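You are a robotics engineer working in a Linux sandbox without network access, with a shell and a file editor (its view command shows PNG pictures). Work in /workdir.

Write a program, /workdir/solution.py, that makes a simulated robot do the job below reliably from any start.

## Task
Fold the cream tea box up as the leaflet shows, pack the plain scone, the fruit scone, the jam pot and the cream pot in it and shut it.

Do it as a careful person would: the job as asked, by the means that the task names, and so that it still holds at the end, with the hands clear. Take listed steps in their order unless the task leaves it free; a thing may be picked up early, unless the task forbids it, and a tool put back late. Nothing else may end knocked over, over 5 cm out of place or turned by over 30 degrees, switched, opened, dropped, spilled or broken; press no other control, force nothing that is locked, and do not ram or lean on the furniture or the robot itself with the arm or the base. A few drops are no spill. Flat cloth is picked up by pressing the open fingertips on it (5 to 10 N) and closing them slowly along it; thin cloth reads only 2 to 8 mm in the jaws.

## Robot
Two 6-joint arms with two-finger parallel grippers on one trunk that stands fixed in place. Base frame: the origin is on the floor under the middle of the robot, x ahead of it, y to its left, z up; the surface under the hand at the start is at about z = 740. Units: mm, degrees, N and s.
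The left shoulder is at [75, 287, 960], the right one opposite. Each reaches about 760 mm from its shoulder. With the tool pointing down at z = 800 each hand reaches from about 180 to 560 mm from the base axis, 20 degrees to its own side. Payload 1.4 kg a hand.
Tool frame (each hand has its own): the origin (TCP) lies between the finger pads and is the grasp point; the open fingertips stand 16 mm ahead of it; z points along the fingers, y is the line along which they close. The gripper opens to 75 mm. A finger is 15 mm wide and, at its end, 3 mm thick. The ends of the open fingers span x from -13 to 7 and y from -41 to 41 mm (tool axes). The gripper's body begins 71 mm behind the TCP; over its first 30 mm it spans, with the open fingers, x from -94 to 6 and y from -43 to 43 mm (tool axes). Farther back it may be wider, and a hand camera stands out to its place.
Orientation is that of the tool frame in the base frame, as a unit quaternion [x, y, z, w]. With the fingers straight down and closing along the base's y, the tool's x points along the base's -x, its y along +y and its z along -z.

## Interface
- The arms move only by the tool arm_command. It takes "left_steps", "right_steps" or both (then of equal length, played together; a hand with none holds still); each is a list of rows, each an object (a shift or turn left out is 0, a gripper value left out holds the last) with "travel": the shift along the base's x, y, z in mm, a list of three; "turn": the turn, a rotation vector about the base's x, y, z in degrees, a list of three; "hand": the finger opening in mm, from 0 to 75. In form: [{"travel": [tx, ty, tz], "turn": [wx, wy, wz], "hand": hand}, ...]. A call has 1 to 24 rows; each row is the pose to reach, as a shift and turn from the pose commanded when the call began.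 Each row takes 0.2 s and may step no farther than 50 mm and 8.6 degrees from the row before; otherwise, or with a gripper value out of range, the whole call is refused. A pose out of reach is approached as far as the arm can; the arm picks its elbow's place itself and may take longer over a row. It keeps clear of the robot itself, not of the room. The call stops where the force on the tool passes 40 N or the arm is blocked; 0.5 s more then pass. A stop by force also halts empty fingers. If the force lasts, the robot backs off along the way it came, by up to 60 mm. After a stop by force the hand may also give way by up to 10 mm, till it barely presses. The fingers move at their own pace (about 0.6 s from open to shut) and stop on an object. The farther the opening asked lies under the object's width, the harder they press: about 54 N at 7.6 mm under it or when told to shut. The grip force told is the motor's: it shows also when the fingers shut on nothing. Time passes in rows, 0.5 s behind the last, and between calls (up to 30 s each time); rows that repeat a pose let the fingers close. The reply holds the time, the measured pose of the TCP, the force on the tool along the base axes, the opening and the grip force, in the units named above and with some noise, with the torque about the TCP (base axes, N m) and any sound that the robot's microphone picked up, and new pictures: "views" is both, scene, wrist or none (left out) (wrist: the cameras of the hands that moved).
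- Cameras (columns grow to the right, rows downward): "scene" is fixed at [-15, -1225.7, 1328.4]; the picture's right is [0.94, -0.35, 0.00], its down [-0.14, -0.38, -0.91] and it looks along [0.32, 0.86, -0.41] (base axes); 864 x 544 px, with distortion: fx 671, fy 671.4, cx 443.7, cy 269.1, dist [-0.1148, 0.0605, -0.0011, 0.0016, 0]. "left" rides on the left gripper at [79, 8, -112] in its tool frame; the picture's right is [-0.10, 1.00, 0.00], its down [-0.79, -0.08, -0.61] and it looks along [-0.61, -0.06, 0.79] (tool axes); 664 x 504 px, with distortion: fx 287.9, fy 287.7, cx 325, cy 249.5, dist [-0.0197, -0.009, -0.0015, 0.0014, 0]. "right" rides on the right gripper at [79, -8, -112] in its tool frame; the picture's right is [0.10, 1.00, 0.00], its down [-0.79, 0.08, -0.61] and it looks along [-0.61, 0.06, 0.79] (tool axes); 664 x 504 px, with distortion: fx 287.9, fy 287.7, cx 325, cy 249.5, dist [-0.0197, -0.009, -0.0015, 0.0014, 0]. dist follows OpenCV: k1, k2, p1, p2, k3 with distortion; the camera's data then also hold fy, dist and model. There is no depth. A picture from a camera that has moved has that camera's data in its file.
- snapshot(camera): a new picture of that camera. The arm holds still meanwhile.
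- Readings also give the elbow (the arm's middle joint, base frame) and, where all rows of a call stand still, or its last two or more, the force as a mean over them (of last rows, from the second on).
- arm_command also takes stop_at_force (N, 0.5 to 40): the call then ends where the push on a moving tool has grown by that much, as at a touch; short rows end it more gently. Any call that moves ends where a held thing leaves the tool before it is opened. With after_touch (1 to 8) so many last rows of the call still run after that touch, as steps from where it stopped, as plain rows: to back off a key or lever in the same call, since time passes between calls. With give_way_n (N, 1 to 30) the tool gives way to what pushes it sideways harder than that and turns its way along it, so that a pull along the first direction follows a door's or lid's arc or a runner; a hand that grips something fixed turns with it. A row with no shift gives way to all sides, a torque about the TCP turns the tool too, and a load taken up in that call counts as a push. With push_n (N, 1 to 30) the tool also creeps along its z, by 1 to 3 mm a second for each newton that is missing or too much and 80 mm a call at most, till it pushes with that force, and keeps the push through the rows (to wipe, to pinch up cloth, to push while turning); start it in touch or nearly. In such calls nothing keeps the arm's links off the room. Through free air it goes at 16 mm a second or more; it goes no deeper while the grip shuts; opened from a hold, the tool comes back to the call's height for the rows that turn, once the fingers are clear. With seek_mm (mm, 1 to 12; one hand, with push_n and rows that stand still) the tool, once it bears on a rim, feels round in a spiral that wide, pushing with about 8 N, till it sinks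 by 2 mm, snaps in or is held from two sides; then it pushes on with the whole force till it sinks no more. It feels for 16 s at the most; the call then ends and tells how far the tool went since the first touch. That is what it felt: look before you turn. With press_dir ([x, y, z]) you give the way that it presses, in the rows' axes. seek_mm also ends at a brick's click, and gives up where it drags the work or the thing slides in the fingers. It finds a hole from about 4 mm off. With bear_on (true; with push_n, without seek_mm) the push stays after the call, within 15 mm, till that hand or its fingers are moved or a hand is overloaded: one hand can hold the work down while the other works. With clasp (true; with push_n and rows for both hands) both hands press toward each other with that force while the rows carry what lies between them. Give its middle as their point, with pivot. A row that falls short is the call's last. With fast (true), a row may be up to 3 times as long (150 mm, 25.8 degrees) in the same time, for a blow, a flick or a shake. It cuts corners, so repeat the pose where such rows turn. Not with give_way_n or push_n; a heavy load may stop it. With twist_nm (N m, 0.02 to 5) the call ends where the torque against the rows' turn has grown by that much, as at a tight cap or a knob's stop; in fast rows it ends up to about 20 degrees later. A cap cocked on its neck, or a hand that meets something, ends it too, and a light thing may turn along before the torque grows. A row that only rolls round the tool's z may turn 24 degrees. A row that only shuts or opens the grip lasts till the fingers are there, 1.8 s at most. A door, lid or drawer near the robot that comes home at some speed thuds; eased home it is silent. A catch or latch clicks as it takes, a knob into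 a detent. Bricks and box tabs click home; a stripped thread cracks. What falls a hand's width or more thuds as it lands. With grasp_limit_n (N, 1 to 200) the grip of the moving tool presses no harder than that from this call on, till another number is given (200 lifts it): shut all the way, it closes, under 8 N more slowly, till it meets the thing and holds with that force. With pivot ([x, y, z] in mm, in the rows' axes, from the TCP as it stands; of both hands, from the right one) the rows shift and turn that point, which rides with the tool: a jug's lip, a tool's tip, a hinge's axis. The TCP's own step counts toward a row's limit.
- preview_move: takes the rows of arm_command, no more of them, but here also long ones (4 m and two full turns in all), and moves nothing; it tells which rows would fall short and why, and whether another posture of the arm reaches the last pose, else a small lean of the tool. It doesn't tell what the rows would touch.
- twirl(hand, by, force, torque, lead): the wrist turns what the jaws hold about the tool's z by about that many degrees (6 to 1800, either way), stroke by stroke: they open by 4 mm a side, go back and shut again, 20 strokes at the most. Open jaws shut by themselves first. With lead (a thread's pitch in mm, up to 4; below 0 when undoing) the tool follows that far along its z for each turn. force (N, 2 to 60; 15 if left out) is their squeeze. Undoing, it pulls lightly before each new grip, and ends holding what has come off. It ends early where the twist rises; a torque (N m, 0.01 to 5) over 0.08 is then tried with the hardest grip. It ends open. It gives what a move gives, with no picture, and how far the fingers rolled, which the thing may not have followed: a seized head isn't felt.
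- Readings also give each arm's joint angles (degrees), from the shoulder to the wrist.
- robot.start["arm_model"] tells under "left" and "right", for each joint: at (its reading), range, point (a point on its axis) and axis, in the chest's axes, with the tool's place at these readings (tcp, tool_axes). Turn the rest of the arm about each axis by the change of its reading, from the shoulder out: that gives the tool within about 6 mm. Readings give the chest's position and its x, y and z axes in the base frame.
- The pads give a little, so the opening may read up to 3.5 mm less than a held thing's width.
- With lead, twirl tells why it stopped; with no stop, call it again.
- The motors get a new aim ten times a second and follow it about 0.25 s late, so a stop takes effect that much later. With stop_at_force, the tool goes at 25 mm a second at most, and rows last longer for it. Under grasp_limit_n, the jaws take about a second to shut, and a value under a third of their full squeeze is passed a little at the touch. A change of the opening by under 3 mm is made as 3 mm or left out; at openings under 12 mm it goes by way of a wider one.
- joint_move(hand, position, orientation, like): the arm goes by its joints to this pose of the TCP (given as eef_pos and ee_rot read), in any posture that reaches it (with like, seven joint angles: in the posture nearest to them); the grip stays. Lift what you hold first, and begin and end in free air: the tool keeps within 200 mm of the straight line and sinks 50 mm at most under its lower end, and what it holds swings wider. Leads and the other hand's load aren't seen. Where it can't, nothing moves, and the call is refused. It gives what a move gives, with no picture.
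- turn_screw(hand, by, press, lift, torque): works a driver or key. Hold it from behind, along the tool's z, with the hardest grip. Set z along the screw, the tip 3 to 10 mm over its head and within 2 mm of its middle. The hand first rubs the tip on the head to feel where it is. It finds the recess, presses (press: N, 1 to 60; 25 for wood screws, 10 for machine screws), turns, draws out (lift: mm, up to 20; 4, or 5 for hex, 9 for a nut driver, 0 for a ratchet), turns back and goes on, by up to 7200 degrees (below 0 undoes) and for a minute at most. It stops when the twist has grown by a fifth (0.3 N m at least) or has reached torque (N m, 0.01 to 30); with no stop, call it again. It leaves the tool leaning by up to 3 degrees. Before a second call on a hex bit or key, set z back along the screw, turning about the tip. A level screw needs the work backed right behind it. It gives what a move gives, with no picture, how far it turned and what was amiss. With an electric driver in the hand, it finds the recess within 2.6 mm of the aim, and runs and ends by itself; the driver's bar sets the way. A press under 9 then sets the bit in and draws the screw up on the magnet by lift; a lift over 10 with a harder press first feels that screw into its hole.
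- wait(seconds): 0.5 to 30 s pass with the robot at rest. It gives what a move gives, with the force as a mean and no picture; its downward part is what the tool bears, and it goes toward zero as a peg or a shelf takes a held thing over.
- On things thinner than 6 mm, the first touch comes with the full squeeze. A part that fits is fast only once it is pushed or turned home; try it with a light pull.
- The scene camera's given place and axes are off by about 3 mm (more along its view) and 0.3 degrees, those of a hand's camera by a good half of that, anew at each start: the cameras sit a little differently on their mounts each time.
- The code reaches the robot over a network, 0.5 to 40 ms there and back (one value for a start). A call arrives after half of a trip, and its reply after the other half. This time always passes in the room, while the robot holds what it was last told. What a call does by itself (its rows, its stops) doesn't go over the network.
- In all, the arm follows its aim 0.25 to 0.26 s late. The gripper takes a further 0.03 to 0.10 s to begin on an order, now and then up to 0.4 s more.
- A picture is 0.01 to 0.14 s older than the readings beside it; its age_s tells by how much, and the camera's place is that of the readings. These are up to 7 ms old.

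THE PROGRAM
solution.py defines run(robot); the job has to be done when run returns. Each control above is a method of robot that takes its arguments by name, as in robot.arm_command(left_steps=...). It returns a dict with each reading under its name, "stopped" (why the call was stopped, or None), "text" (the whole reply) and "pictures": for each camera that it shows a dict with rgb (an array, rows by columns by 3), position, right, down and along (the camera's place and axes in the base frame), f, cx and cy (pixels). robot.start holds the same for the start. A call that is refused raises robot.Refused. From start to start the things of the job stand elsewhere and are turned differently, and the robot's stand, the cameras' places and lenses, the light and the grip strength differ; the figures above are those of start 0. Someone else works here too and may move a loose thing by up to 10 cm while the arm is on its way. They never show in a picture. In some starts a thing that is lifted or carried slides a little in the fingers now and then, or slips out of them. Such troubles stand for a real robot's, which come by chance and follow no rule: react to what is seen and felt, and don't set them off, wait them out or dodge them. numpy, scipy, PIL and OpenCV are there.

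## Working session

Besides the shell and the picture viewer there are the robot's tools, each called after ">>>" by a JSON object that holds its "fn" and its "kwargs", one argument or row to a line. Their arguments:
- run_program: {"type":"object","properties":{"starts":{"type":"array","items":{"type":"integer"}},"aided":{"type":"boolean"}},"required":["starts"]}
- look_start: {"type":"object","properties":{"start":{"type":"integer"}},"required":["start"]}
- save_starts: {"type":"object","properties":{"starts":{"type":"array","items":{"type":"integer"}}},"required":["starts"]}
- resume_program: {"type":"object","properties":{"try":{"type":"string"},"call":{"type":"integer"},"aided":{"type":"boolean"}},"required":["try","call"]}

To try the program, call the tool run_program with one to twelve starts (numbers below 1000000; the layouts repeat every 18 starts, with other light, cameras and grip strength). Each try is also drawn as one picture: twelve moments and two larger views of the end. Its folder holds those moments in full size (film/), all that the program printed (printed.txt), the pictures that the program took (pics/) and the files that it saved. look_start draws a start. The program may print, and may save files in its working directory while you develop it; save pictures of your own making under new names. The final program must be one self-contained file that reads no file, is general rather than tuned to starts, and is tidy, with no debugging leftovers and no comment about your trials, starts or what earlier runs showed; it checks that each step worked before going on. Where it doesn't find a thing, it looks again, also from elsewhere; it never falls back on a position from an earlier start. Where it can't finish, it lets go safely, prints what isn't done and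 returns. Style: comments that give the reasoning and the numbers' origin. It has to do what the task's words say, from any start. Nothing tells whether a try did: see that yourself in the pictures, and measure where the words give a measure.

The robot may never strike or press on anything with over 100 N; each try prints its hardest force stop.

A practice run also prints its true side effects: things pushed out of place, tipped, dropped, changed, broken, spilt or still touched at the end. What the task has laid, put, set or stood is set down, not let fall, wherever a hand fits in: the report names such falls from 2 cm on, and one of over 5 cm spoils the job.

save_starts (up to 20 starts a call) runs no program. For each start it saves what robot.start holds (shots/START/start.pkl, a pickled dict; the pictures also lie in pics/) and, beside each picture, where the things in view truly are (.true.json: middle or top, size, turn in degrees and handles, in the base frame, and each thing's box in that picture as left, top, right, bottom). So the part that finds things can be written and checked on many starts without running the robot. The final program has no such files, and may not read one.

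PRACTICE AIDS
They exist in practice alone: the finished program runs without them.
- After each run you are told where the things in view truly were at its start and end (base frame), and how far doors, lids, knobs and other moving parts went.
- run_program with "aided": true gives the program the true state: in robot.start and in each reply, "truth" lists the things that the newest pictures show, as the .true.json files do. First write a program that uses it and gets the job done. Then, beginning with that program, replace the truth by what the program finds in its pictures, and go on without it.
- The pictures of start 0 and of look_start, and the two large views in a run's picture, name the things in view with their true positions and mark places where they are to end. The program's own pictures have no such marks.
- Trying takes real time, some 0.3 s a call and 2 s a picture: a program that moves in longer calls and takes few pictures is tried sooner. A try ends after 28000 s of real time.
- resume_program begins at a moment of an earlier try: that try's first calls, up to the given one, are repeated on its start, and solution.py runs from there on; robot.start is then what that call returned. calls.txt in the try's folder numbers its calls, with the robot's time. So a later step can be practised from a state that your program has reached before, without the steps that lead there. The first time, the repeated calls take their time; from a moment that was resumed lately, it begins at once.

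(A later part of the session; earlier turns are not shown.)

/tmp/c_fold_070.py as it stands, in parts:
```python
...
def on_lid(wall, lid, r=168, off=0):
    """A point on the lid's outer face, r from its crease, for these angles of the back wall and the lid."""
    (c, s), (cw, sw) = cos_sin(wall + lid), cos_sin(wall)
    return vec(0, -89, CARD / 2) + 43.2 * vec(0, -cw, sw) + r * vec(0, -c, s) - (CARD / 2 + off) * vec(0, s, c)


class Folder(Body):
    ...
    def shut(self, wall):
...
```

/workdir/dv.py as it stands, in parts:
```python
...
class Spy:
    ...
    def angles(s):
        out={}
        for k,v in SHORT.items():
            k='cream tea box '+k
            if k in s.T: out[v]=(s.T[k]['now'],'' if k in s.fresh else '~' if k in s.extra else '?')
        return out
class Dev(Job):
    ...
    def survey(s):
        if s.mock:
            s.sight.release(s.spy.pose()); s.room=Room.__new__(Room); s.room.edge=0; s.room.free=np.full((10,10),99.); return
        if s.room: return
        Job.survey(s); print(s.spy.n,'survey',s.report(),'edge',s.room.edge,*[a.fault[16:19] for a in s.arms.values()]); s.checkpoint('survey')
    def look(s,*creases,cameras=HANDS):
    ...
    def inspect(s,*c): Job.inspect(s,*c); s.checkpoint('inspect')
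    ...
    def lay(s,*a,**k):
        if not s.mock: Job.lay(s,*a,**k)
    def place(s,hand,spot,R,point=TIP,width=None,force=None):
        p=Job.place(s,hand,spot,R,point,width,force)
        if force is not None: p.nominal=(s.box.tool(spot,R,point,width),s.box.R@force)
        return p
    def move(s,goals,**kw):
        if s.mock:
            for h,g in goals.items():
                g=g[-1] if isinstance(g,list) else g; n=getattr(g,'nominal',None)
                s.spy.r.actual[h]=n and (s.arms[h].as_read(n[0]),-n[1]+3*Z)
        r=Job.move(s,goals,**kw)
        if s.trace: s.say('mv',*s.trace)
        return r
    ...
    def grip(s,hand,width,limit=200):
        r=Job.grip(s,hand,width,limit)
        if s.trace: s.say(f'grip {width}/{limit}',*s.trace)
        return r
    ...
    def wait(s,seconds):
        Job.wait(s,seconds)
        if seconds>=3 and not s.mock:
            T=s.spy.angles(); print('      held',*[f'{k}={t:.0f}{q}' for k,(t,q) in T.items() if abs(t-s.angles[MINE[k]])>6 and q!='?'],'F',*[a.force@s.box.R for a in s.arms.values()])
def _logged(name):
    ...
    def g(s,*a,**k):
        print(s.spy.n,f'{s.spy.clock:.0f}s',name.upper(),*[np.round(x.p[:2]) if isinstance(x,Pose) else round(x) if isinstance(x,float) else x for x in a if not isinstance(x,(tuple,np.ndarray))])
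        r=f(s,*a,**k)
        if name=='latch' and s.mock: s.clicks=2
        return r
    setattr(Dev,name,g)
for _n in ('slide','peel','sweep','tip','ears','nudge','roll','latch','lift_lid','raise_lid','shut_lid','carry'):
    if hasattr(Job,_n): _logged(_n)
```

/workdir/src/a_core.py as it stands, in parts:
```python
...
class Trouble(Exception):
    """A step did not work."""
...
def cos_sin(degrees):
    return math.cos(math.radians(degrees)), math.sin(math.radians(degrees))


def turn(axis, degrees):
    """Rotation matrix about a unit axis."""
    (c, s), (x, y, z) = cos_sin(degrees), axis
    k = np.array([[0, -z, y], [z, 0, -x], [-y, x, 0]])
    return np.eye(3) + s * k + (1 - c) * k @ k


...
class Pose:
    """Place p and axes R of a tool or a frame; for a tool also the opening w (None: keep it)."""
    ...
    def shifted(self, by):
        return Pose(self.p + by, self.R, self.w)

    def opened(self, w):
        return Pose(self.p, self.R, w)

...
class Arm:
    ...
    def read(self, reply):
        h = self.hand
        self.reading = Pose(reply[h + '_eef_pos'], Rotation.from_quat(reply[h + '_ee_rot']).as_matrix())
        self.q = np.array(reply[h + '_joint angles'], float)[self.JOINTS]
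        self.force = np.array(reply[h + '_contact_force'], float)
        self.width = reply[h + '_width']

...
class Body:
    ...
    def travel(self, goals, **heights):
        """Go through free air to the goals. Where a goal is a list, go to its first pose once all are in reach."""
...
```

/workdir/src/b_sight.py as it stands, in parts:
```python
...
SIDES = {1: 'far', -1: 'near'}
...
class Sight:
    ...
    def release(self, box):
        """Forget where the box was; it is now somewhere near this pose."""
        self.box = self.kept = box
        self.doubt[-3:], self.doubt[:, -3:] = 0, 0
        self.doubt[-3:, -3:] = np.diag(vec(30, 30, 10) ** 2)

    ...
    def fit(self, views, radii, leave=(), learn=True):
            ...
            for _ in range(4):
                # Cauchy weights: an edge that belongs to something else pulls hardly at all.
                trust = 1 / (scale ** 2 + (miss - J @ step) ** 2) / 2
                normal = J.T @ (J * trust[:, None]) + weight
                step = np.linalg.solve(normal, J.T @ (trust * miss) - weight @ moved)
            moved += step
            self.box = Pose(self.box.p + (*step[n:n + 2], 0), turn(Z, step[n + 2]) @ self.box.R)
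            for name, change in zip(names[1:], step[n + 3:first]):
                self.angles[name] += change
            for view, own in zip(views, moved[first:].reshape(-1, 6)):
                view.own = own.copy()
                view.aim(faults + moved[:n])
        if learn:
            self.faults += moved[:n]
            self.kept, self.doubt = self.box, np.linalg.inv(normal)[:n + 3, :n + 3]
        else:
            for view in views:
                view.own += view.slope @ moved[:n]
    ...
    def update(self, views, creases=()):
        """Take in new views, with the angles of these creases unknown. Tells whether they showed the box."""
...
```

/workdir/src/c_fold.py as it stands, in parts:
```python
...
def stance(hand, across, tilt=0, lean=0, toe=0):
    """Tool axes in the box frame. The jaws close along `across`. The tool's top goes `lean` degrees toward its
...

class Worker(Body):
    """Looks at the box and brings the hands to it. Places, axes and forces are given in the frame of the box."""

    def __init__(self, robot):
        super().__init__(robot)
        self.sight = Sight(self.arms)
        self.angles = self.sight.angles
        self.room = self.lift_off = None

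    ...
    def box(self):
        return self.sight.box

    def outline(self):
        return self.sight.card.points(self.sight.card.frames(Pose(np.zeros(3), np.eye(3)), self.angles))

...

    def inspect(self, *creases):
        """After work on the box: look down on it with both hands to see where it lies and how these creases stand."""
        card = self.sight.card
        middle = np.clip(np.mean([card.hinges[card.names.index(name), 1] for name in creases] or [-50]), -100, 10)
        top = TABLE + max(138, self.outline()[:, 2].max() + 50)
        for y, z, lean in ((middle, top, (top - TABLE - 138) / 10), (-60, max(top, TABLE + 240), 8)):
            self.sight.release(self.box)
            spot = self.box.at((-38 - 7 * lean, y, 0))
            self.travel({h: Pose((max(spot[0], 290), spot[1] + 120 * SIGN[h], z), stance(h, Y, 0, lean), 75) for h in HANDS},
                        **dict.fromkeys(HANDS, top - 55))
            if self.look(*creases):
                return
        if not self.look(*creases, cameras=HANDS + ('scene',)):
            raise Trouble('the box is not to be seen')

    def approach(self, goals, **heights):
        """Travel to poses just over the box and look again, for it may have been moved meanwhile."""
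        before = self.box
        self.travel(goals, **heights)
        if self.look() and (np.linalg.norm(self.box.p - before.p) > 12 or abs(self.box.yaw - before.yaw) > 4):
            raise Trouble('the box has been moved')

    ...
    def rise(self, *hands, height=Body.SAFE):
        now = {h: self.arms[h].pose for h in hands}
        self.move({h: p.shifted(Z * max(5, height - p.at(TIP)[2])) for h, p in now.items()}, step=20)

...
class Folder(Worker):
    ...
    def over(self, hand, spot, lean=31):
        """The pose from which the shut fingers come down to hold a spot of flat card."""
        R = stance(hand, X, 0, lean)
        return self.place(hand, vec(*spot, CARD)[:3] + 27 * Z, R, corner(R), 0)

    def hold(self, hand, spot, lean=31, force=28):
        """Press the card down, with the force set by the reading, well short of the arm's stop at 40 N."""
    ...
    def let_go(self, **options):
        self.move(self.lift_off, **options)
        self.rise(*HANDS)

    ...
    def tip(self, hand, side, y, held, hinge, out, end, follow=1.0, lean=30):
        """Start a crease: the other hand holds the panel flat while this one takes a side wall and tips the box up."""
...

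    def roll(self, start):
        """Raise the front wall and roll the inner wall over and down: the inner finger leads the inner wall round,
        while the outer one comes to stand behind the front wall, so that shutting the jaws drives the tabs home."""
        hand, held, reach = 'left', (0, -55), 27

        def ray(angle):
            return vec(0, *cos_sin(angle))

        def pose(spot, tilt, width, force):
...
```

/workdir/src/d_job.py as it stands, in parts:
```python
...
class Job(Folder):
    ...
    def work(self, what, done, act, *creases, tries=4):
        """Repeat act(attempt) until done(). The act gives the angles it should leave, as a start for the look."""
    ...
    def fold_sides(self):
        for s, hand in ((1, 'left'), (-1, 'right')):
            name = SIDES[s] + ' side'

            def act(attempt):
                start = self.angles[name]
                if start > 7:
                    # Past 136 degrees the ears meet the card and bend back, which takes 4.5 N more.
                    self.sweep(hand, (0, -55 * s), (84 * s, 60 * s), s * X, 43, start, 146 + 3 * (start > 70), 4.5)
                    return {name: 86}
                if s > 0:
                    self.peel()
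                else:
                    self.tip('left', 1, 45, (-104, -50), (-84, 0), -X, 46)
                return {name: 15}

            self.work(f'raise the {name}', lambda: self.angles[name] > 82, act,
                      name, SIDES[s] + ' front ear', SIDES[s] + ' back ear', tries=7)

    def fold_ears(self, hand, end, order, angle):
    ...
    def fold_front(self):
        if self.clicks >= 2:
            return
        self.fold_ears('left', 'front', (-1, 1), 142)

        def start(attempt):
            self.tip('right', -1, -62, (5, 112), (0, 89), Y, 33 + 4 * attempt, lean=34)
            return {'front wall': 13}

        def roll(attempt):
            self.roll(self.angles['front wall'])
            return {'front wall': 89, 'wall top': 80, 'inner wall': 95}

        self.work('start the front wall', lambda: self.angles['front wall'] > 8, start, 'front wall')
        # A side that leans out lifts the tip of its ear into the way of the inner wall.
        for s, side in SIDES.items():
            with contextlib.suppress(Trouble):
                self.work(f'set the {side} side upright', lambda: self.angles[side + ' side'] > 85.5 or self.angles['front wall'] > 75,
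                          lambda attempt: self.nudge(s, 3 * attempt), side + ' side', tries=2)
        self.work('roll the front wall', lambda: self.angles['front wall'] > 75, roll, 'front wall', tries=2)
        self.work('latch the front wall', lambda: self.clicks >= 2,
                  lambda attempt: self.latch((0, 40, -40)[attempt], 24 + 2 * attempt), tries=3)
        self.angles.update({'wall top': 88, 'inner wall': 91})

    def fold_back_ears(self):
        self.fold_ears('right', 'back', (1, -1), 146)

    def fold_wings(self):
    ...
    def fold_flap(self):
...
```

View /tmp/s.png

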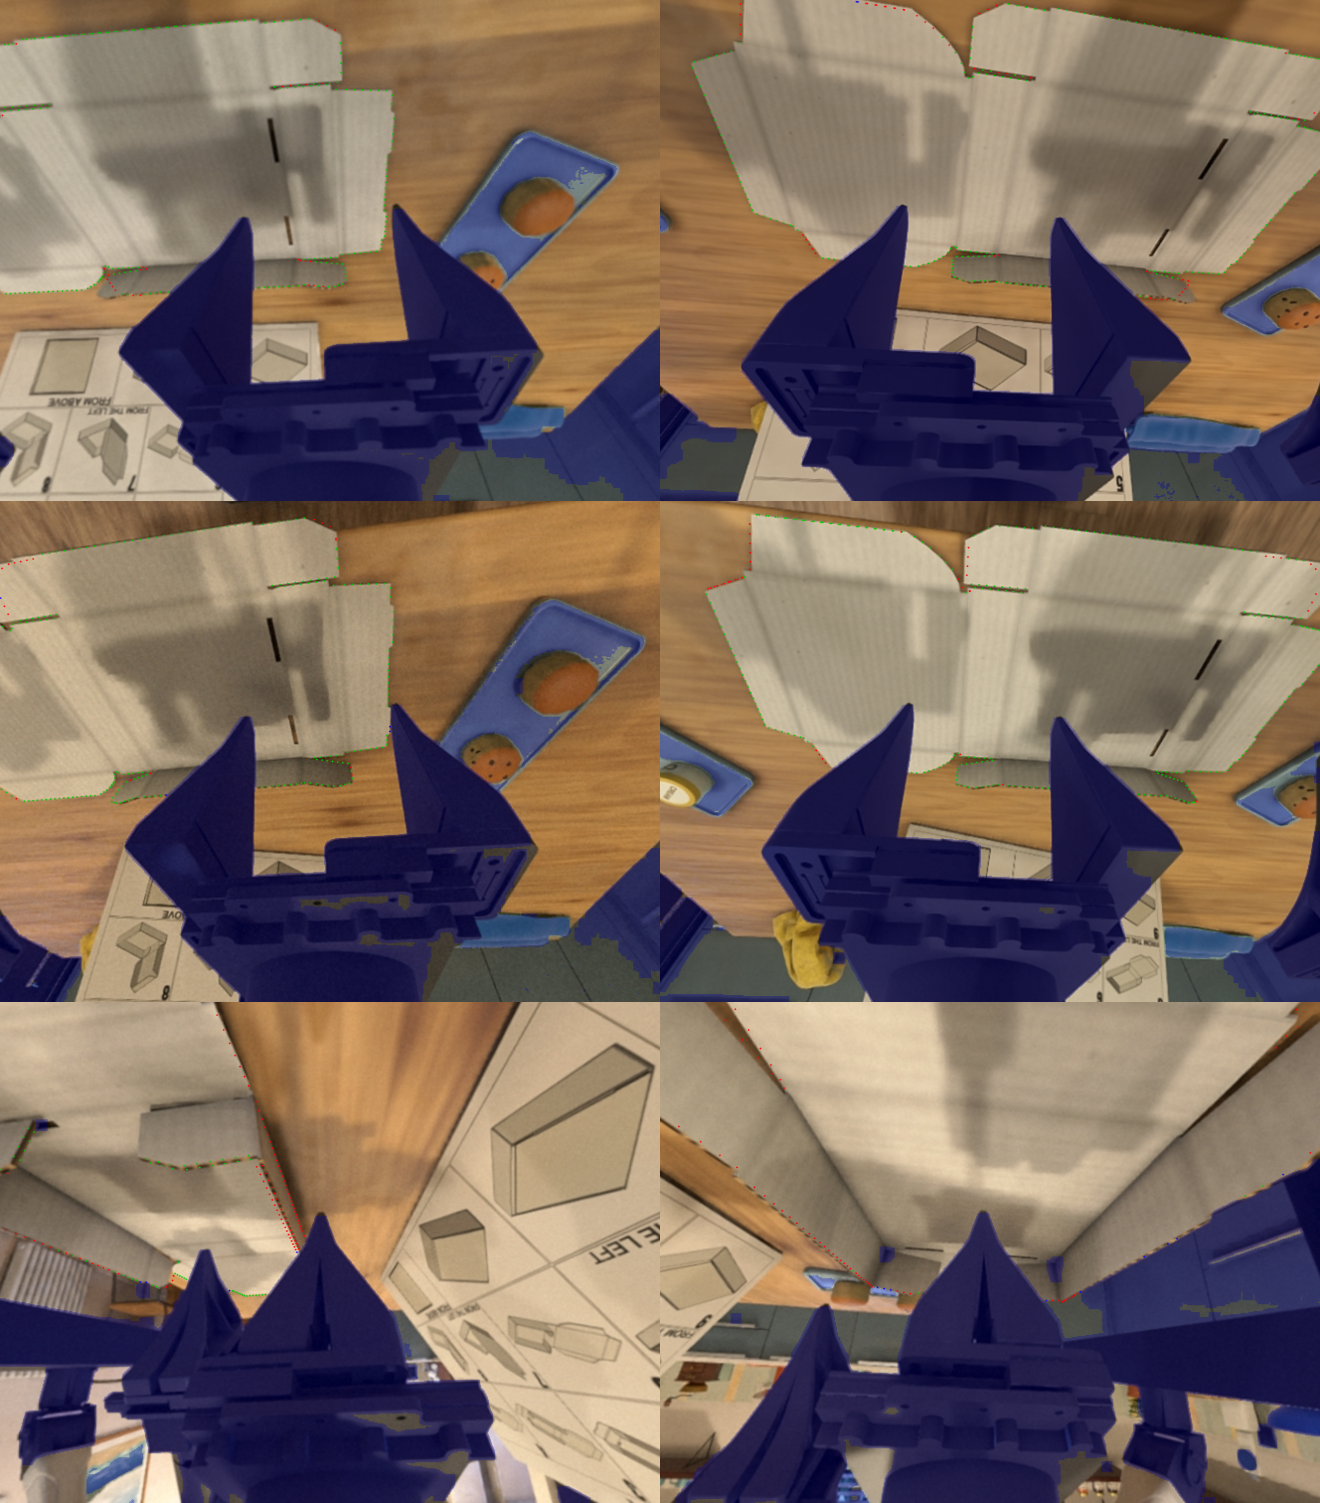

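```bash
cd /workdir; sed -n '/def lift_lid/,$p' /tmp/c_fold_070.py; cat /tmp/pack_exp.py; cp /tmp/c_fold_070.py /tmp/pack_exp.py /tmp/v3.py /workdir/pics/ 2>/dev/null; cut -c1-200 runs/070_start0/printed.txt | head -30
```

```text
    def lift_lid(self, end=58):
        hand, pivot = 'right', vec(0, -89, CARD / 2)

        def at(angle, off=0):
            R = stance(hand, X, 0, 30 - 0.5 * angle)
            return self.place(hand, pivot + turn(-X, angle) @ vec(-79.5, -135, 14) - off * R[:, 2], R)

        self.travel({'left': self.over('left', (0, 20)), hand: at(0, 45).opened(40)})
        self.move({hand: at(0)}, rest=1)
        self.say(f'grasp {self.grip(hand, 0, 20)}', hand)
        self.hold('left', (0, 20), force=20)
        self.move({hand: [at(a) for a in np.linspace(0, end, 6)[1:]]}, step=14)
        self.wait(3)
        self.say('lifted', hand)
        self.move({hand: [at(0.75 * end), at(0.45 * end)]}, step=14)
        self.grip(hand, 30)
        self.move({hand: at(0.45 * end, 50)}, step=20)
        self.say('let go', hand)

    def behind_lid(self, wall, lid, width=0, r=148, off=0, force=None):
        """The right hand with its front finger on the lid's outer face, or under its edge while the lid lies low."""
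        tilt = np.interp(wall + lid, (35, 75), (55, 30))
        off += 20 * cos_sin(max(0, 100 - tilt - wall - lid))[1]
        return self.place('right', on_lid(wall, lid, r, off), stance('right', -Y, tilt), vec(0, width / 2 + 3, TIP[2]),
                          width, force)

    def raise_lid(self):
        self.travel({'right': self.behind_lid(8, 0, r=195)}, right=TABLE + 150)
        up = [(8, 0), (20, 2), (35, 5), (50, 7), (65, 9), (80, 10), (90, 12), (90, 20)]
        self.move({'right': [self.behind_lid(*a) for a in up]}, step=16)
        self.wait(5)
        self.say('up', 'right')
        self.move({'right': [self.behind_lid(80, 10), self.behind_lid(60, 5), self.behind_lid(45, 0, off=20)]}, step=22)
        self.move(self.lift_off, step=8)

    def shut(self, wall):
        R = stance('left', Y, 22)

        def guide(y, z, force=0):
            return self.place('left', vec(0, y, z), R, vec(0, -3, TIP[2]), 0, -Y * force)

        low = max(5, wall - 10)
        start = self.behind_lid(low, 0, r=200)
        above = self.place('right', vec(0, on_lid(low, 0, 210)[1] - 15, 215), stance('right', -Y, 10), width=0)
        self.travel({'right': above, 'left': guide(100, 60)}, right=TABLE + 215)
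        self.move({'right': start}, step=40, twist=8)
        self.move({'right': self.behind_lid(low, 0), 'left': [guide(100, 25), guide(92, 25)]})
        self.move({'right': [self.behind_lid(a, a / 7) for a in np.linspace(low, 70, 4)] +
                   [self.behind_lid(80, 11, 40), self.behind_lid(90, 12, 75), self.behind_lid(90, 30, 75)]}, step=16)
        self.say('upright', *HANDS)
        self.move({'right': [self.behind_lid(90, 45, 75, 115), self.behind_lid(90, 58, 75, 66, force=-2 * Z)],
                   'left': [guide(112, 50)]})
        self.say('slid', *HANDS)
        self.move({'right': self.behind_lid(86, 78, 75, 66, force=vec(0, 1, -2.5))}, step=5, rest=1)
        self.say('low', *HANDS)
        self.move({'right': self.behind_lid(86, 78, 75, 66, force=vec(0, 3.5, -3.5)), 'left': guide(76, 50, 3.5)}, step=6, rest=2)
        self.say('flap in', *HANDS)
        self.shot('scene', 'left')
        self.move({'right': self.behind_lid(87, 86, 75, 66, force=vec(0, 3.5, -7))}, step=3, rest=2)
        self.say('entered', *HANDS)
        self.move({'right': self.behind_lid(87, 86, 75, 66, force=vec(0, 0, -7)), 'left': guide(105, 60)}, rest=1)
        self.say('guide off', *HANDS)
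        self.move({'right': self.behind_lid(90, 90, 75, 66, force=vec(0, 0, -16))}, step=4, rest=1)
        self.say('home', *HANDS)
        self.wait(12)
        self.move({'right': [self.behind_lid(90, 90, 75, 64), self.behind_lid(90, 90, 75, 58, 50)]}, step=8)

    def slide(self, goal):
        """Draw the flat blank to a pose, with the shut fingers of both hands pressed on it."""
        spots = {'left': vec(-20, 50, CARD), 'right': vec(-20, -200, CARD)}
        for _ in range(4):
            if np.linalg.norm(self.box.p - goal.p) < 6 and abs(self.box.yaw - goal.yaw) < 2:
                return
            R = {h: stance(h, X, 0, 15) for h in HANDS}
            self.travel({h: self.place(h, spots[h] + 20 * Z, R[h], corner(R[h]), 0) for h in HANDS}, left=TABLE + 25, right=TABLE + 25)
            paths = {}
            for h, arm in self.arms.items():
                point = corner(R[h])
                here, there = self.box.tool(spots[h], R[h], point), goal.tool(spots[h], R[h], point)
                # The card slides under two thirds of the pressing force, and the fingers creep on it meanwhile.
                way = there.p - here.p
                force = 5 * way / max(6, np.linalg.norm(way)) - 5 * Z
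                paths[h] = [here, arm.pushing(here, -5 * Z, point), arm.pushing(there.shifted(way / 4), force, point)]
            self.move(paths, step=9, twist=2, rest=2)
            self.say('drawn', *HANDS)
            self.rise(*HANDS, height=TABLE + 25)
            self.look()
def run(robot):
    exec(open('/workdir/dv.py').read(),globals())
    d=Dev(robot); A=lambda k,m=0:max(m,d.spy.ang(k)); real=type(robot).__name__!='Mock'; d.spy.quiet='RS LS RFE LFE RBE LBE FW WT IW RW LW'.split()
    L=d.arms['left']
    if real:
        d.note(d.robot.arm_command(left_steps=[{'travel':[0,0,z]} for z in (10,20,40,60,80,90)])); d.wait(0.5); L.command=L.reading
    d.move({'right':d.arms['right'].aim.shifted(vec(0,-90,0))},step=30)
    items={'plain scone':('left',(447,347),25,(33,33),5),'fruit scone':('left',(530,312),25,(-33,33),5),'jam pot':('right',(465,-460),20,(33,-33),12),'cream pot':('right',(380,-490),24,(-33,-33),12)}
    for name,(hand,xy,r,spot,limit) in items.items():
        arm=d.arms[hand]; lean=15
        away=np.degrees(np.arctan2(xy[1]-300*SIGN[hand],xy[0]-60))
        R=turn(Z,away)@stance(hand,Y,0,lean); grab=Pose(vec(*xy,766),R,75)
        if name=='jam pot': d.travel({'left':Pose(vec(380,330,880),DOWN)})
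        d.travel({hand:grab.shifted(55*Z)},TABLE+(225 if name=='cream pot' else 90))
        d.move({hand:grab},rest=1); w=d.grip(hand,0,limit); print(name,'grip',w,d.reply[hand+'_grip_force'],arm.pose.p)
        f0=arm.force[2]; d.move({hand:grab.shifted(55*Z).opened(None)},step=20,rest=3); print(' lifted',arm.width,arm.force,d.spy.T.get(name,{}).get('centre'))
        put=Pose(d.box.at(vec(*spot,26-5+CARD+1)),d.box.R@turn(Z,-35*SIGN[hand] if hand=='left' else 10)@stance(hand,Y,0,lean))
        if hand=='right': d.move({hand:[grab.shifted(215*Z).opened(None),put.shifted(215*Z)]},step=35,twist=8)
        d.move({hand:put.shifted(57*Z)},step=35,twist=8,rest=1); d.move({hand:put},step=10,rest=2); d.say(' down',hand)
        d.grip(hand,w+9); d.move({hand:put.shifted(65*Z)},step=20); t=d.spy.T.get(name); print(' put',t and (d.box.local(t['centre']),t['tilt']))
    d.shot('scene','left'); d.say('packed')
6 662s upright L[-1.3 95.5 25.3] F[-0.   0.9  0.6] w0.0 R[ -1.6 -52.9 154. ] F[-2.8 -2.3 -0.1] w74.9 box[405.  15.] -7.5 BW=91 LID=26 FL=57 RW=89 LW=88
7 664s slid L[ -1.8 114.3  47.2] F[0.7 0.8 0. ] w0.0 R[ -2.1 -69.8  61.5] F[-3.4 -0.5  2.9] w75.1 box[405.  15.] -7.5 BW=91 LID=53 FL=57 RW=89 LW=88
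8 666s low L[ -1.7 114.3  47.3] F[ 0.5 -1.  -0.8] w0.0 R[ -2.4 -63.9  45.8] F[-1.3 -1.   2.3] w75.1 box[405.  15.] -7.5 BW=91 LID=68 FL=57 RW=89 LW=88
9 669s flap in L[-0.5 72.3 50.3] F[ 0.7  2.3 -1.4] w0.0 R[ -2.4 -61.6  47.2] F[-1.6 -5.   6.3] w74.9 box[406.  17.] -8.0 BW=91 LID=66 FL=105 RW=89 LW=88
12 671s entered L[-0.3 75.4 48.5] F[ 0.6  3.3 -3.1] w0.0 R[ -3.  -55.9  40.3] F[ 0.9 -6.2 15.2] w75.1 box[406.  22.] -8.0 BW=91 LID=69 FL=113 RW=89 LW=88
13 672s guide off L[ -0.6 106.2  57.1] F[ 2.  -0.8  0.1] w0.0 R[ -1.9 -65.6  28.5] F[0.1 0.1 3.4] w75.1 box[406.  21.] -8.0 BW=87 LID=90 FL=89 RW=89 LW=88
14 675s home L[ -0.6 106.2  57.1] F[ 2.1 -0.9  0.4] w0.0 R[ -5.6 -66.9  20.1] F[ 1.3 -3.3 19.2] w75.1 box[406.  20.] -8.0 BW=91 LID=92 FL=89 RW=88 LW=88?
16 690s off box[406.  21.] -8.0 BW=88 LID=94 FL=85 RW=88 LW=88
17 696s 5 s box[406.  21.] -8.0 BW=88 LID=94 FL=85 RW=88 LW=88
18 716s 25 s box[406.  21.] -8.0 BW=88 LID=94 FL=85 RW=88 LW=88
```

```bash
cd /workdir; grep -A5 "^def on_lid" /tmp/c_fold_070.py; python3 - <<'E'
import re
p='src/c_fold.py'; s=open(p).read()
a=s.index("    def inspect(self"); b=s.index("    def approach(self")
s=s[:a]+'''    def inspect(self, *creases):
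        """After work on the box: look down on it with both hands to see where it lies and how these creases stand."""
        card = self.sight.card
        x, y, _ = np.mean([card.hinges[card.names.index(name)] for name in creases] or [-50 * Y], 0)
        top = TABLE + max(138, self.outline()[:, 2].max() + 50)
        # From one side a panel's edge looks the same at two angles, so the right hand stands farther the crease's way.
        stagger = {'left': 0, 'right': np.clip(x, -70, 70)}
        for y, z, lean in ((np.clip(y, -100, 10), top, (top - TABLE - 138) / 10), (-60, max(top, TABLE + 240), 8)):
            self.sight.release(self.box)
            spot = self.box.at((-38 - 7 * lean, y, 0))
            self.travel({h: Pose((max(spot[0] + stagger[h], 290), spot[1] + 120 * SIGN[h], z), stance(h, Y, 0, lean), 75)
                         for h in HANDS}, **dict.fromkeys(HANDS, top - 55))
            if self.look(*creases):
                return
        if not self.look(*creases, cameras=HANDS + ('scene',)):
            raise Trouble('the box is not to be seen')

'''+s[b:]
a=s.index("    def roll(self, start)")
s=s[:a]+'''    def roll(self, start, rolled):
        """Raise the front wall and roll the inner wall over and down: the inner finger leads the inner wall round,
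        while the outer one comes to stand behind the front wall, so that shutting the jaws drives the tabs home."""
        hand, held, reach = 'left', (0, -55), 27

        def ray(angle):
            return vec(0, *cos_sin(angle))

        def pose(spot, tilt, width, force):
            return self.place(hand, spot, stance(hand, Y, tilt), vec(0, -width / 2 - 1.5, TIP[2]), width, force)

        def raising(angle, share=1.0, off=0):
            tilt = np.interp(angle, (30, 90), (35, 25))
            edge = vec(0, 89 + off, CARD / 2) + 89.4 * ray(angle)
            # The finger's back, which tapers by 10 degrees, bears on the edge 12 mm above the tip.
            return pose(edge - 12 * ray(100 - tilt) + 2.8 * ray(10 - tilt), tilt, np.interp(angle, (50, 90), (0, 50)),
                        ray(190 - tilt) * np.interp(angle, (20, 60), (5, 3)) * share)

        def catching(y, z, force=0):
            # The jaws are wide open and well tilted, so that the inner wall rises between them.
            return pose(vec(0, y, z) + 76.5 * ray(135), 45, 75, -force * Y)

        def rolling(angle):
            tilt = np.interp(angle, (60, 90, 135), (25, 20, 8))
            crease = vec(0, 89, 44.3) + 6.7 * ray(90 + min(90, 0.8 * angle))
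            spot = crease + reach * ray(90 + angle) + 2.8 * ray(angle)
            # The outer finger passes the top of the front wall 10 mm off, then closes in on it.
            behind = np.interp(angle, (90, 118), (101, 92))
            width = min(50, (behind - spot[1]) / cos_sin(tilt)[0] - 1.5) if angle > 60 else 50
            return pose(spot, tilt, width, -ray(angle) * 195 / reach * (1, angle < 90, 1))

        self.lay(held, (0, 188))
        if rolled < 55:
            self.approach({'right': self.over('right', held), hand: raising(start, 0, 14).shifted(35 * Z)})
            self.hold('right', held)
            self.move({hand: [raising(start, 0, 14), raising(start, 0)]}, step=8)
            self.move({hand: [raising(a) for a in np.linspace(start, max(start, 50), 4)]}, step=8)
            self.move({hand: [raising(a) for a in np.linspace(62, 90, 6)]}, step=8)
            self.move({hand: [rolling(a) for a in range(0, 91, 15)]}, step=5)
        else:
            # The wall has been rolled before and has sprung back: the outer finger raises it again.
            self.approach({'right': self.over('right', held), hand: catching(132, 55)})
            self.hold('right', held)
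            self.move({hand: [catching(132, 26), catching(91, 29, 3)]}, step=8)
        # The jaws answer sooner than the arm, so each opening is given one row late.
        self.move({hand: [rolling(min(a, 135)).opened(rolling(a - 7.5).w)
                          for a in np.arange(97.5 if rolled < 55 else 120, 143, 7.5)]})
        self.clinch()

    def clinch(self):
        """With the left jaws astride the rolled wall, pinch its foot so that the tabs scrape along to their slots."""
        def astride(y, z, width=None):
            return self.place('left', vec(0, y, z), DOWN, width=width)

        # The tabs are longer than the wall is high: the inner wall swings in a little raised, then is drawn down.
        self.move({'left': [astride(79, 18, 29), astride(79, 9, 29)]}, step=4, rest=1)
        for light in (15, 19, 23):
            self.move({'left': astride(82, 9, 22)})
            self.grip('left', 0, 30)
            self.grip('left', 0)
            self.move({'left': astride(85.6, 9)})
            # Under a light grip the pads slide down the wall, at 1.1 times that force, and draw the tabs in.
            self.grip('left', 0, light)
            self.move({'left': astride(85.6, 3 - 1.1 * light / 1.6)}, step=3, rest=2)
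            self.move({'left': astride(85.6, 5)})
            self.grip('left', 16)
            if self.clicks >= 2:
                break
        self.grip('left', 50)
        self.let_go()

    def seat(self):
        """Press the top of the rolled wall down, so that the tabs go in all the way."""
        spot = (0, 84.5, 45.7)
        self.approach({'left': self.over('left', spot, 0)})
        self.hold('left', spot, 0, 24)
        self.let_go()

    def lift_lid(self):
        """Start the back wall's crease by lifting the lid by its near wing, which turns in the jaws as on a pin."""
        hand, held, end = 'right', (0, 20), 58

        def at(angle, off=0):
            R = stance(hand, X, 0, 30 - 0.5 * angle)
            return self.place(hand, vec(0, -89, CARD / 2) + turn(-X, angle) @ vec(-79.5, -135, 14) - off * R[:, 2], R)

        self.lay(held, (-100, -224))
        self.approach({'left': self.over('left', held), hand: at(0, 45).opened(40)})
        self.move({hand: at(0)}, rest=1)
        self.grip(hand, 0, 20)
        self.hold('left', held, force=20)
        self.move({hand: [at(a) for a in np.linspace(0, end, 6)[1:]]}, step=14)
        self.wait(3)
        self.move({hand: [at(0.75 * end), at(0.45 * end)]}, step=14)
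        self.grip(hand, 30)
        self.move({hand: at(0.45 * end, 50)}, step=20)
        self.let_go()

    def behind_lid(self, wall, lid, width=0, r=148, off=0, force=None):
        """The right hand with its front finger on the lid's outer face, or under its edge while the lid lies low."""
        tilt = np.interp(wall + lid, (35, 75), (55, 30))
        off += 20 * cos_sin(max(0, 100 - tilt - wall - lid))[1]
        return self.place('right', on_lid(wall, lid, r, off), stance('right', -Y, tilt), vec(0, width / 2 + 3, TIP[2]),
                          width, force)

    def raise_wall(self):
        """Push the lid up from behind until the back wall stands against the sides."""
        held, low = (0, 20), self.angles['back wall'] + self.angles['lid'] - 12
        self.approach({'left': self.over('left', held), 'right': self.behind_lid(low, 0, r=200)}, right=TABLE + 150)
        self.hold('left', held, force=20)
        self.move({'right': [self.behind_lid(a, a / 7) for a in np.linspace(low, 90, 7)] + [self.behind_lid(90, 20)]}, step=16)
        self.wait(10)
        self.move({'right': [self.behind_lid(80, 10), self.behind_lid(60, 5), self.behind_lid(45, 0, off=20)]}, step=22)
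        self.move(self.lift_off, step=8)
        # The hand stands under the lid's edge, and must leave backward before it can rise.
        self.move({'right': Pose(self.box.at((0, -290, 215)), self.box.R @ stance('right', -Y, 15))}, step=30, twist=8)
'''
s=s.replace('''class Worker(Body):''','''def on_lid(wall, lid, r, off=0):
    """A spot on the lid's middle line, r from its crease and `off` from its outer face, at these angles."""
    return vec(0, -89, CARD / 2) + turn(-X, wall) @ (-43.2 * Y) + turn(-X, wall + lid) @ vec(0, -r, -CARD / 2 - off)


class Worker(Body):''')
open(p,'w').write(s)
p='src/b_sight.py'; s=open(p).read()
s=s.replace("""                self.angles[name] += change
""","""                self.angles[name] = max(self.angles[name] + change, -60 if 'ear' in name else -4)
""")
open(p,'w').write(s)
p='src/d_job.py'; s=open(p).read()
s=s.replace("""146 + 3 * (start > 70), 4.5)
                    return {name: 86}""","""148 - 2 * s + 3 * (start > 70), 4.5)
                    return {name: 86, **dict.fromkeys(ears, -12)}""")
s=s.replace("""            name = SIDES[s] + ' side'

            def act(attempt):
                start = self.angles[name]
                if start > 7:
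                    # Past""","""            name, *ears = (SIDES[s] + part for part in (' side', ' front ear', ' back ear'))

            def act(attempt):
                start = self.angles[name]
                if start > 7:
                    # Past""")
s=s.replace("""act,
                      name, SIDES[s] + ' front ear', SIDES[s] + ' back ear', tries=7)""","""act, name, *ears, tries=7)""")
s=s.replace("""            self.roll(self.angles['front wall'])
            return {'front wall': 89, 'wall top': 80, 'inner wall': 95}
""","""            self.roll(self.angles['front wall'], self.angles['wall top'] + self.angles['inner wall'])
            return dict(zip(wall, (89, 81, 99) if self.clicks else (52, 53, 10)))
""")
s=s.replace("""        self.fold_ears('left', 'front', (-1, 1), 142)
""","""        self.fold_ears('left', 'front', (-1, 1), 142)
        wall = 'front wall', 'wall top', 'inner wall'
""")
a=s.index("        self.work('roll the front wall'"); b=s.index("    def fold_back_ears")
s=s[:a]+"""        self.work('latch the front wall', lambda: self.clicks >= 2, roll, *wall, tries=3)
        self.angles.update(zip(wall, (89, 88, 91)))
        self.seat()
        self.inspect()

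"""+s[b:]
s+='''
    def fold_back(self):
        def act(attempt):
            if self.angles['back wall'] + self.angles['lid'] > 13:
                self.raise_wall()
                return {'back wall': 46, 'lid': 10}
            self.lift_lid()
            return {'back wall': 20, 'lid': 0}

        # It springs back to about half, and stands only once the lid is shut.
        self.work('raise the back wall', lambda: self.angles['back wall'] > 34, act, 'back wall', 'lid', tries=5)
'''
open(p,'w').write(s)
s=open('dv.py').read()
s=s.replace("'latch','lift_lid','raise_lid'","'seat','lift_lid','raise_wall'").replace("if name=='latch' and s.mock","if name=='roll' and s.mock")
open('dv.py','w').write(s)
E
cat > solution.py <<'E'
def run(robot):
    exec(open('/workdir/dv.py').read(),globals())
    d=Dev(robot); d.trust=9
    try:
        d.survey()
        d.fold_sides(); d.fold_front(); d.fold_back_ears(); d.fold_wings(); d.fold_flap(); d.fold_back()
        if d.mock: d.angles.update({'back wall':0,'lid':0}); d.roll(52,110)
    except Exception: traceback.print_exc(file=sys.stdout)
    print('\n'*12+'.'*1500)
E
python3 mock.py 397 26 0 | cut -c1-220 | grep -v '^$' | tail -32
```

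```text
def on_lid(wall, lid, r=168, off=0):
    """A point on the lid's outer face, r from its crease, for these angles of the back wall and the lid."""
    (c, s), (cw, sw) = cos_sin(wall + lid), cos_sin(wall)
    return vec(0, -89, CARD / 2) + 43.2 * vec(0, -cw, sw) + r * vec(0, -c, s) - (CARD / 2 + off) * vec(0, s, c)


0 0s PEEL
   floor -5
25 50s SWEEP left 43 15 146 4
37 83s TIP left 1 45 46
52 110s SWEEP right 43 15 150 4
64 142s EARS left [-1, 1] 142
80 190s TIP right -1 -62 33
95 216s ROLL 13 0
134 267s SEAT
142 279s EARS right [1, -1] 146
158 326s TIP left 1 15 43
173 353s SWEEP right 34 15 144
185 385s TIP left -1 15 43
   ! 192 arm_command ['MOCK row 18 apart/trunk/margin [159. 227.  -2.] at left[378.  43. 882.] right[ 473. -222.  736.]']
200 412s SWEEP right 34 15 144
212 445s TIP left -1 -30 38
227 473s SWEEP right 34 13 94
239 504s LIFT_LID
254 529s RAISE_WALL
266 563s ROLL 52 110
............................................................................................................................................................................................................................
worst [ 1. 39. -2.] time 589.0999999999997
```

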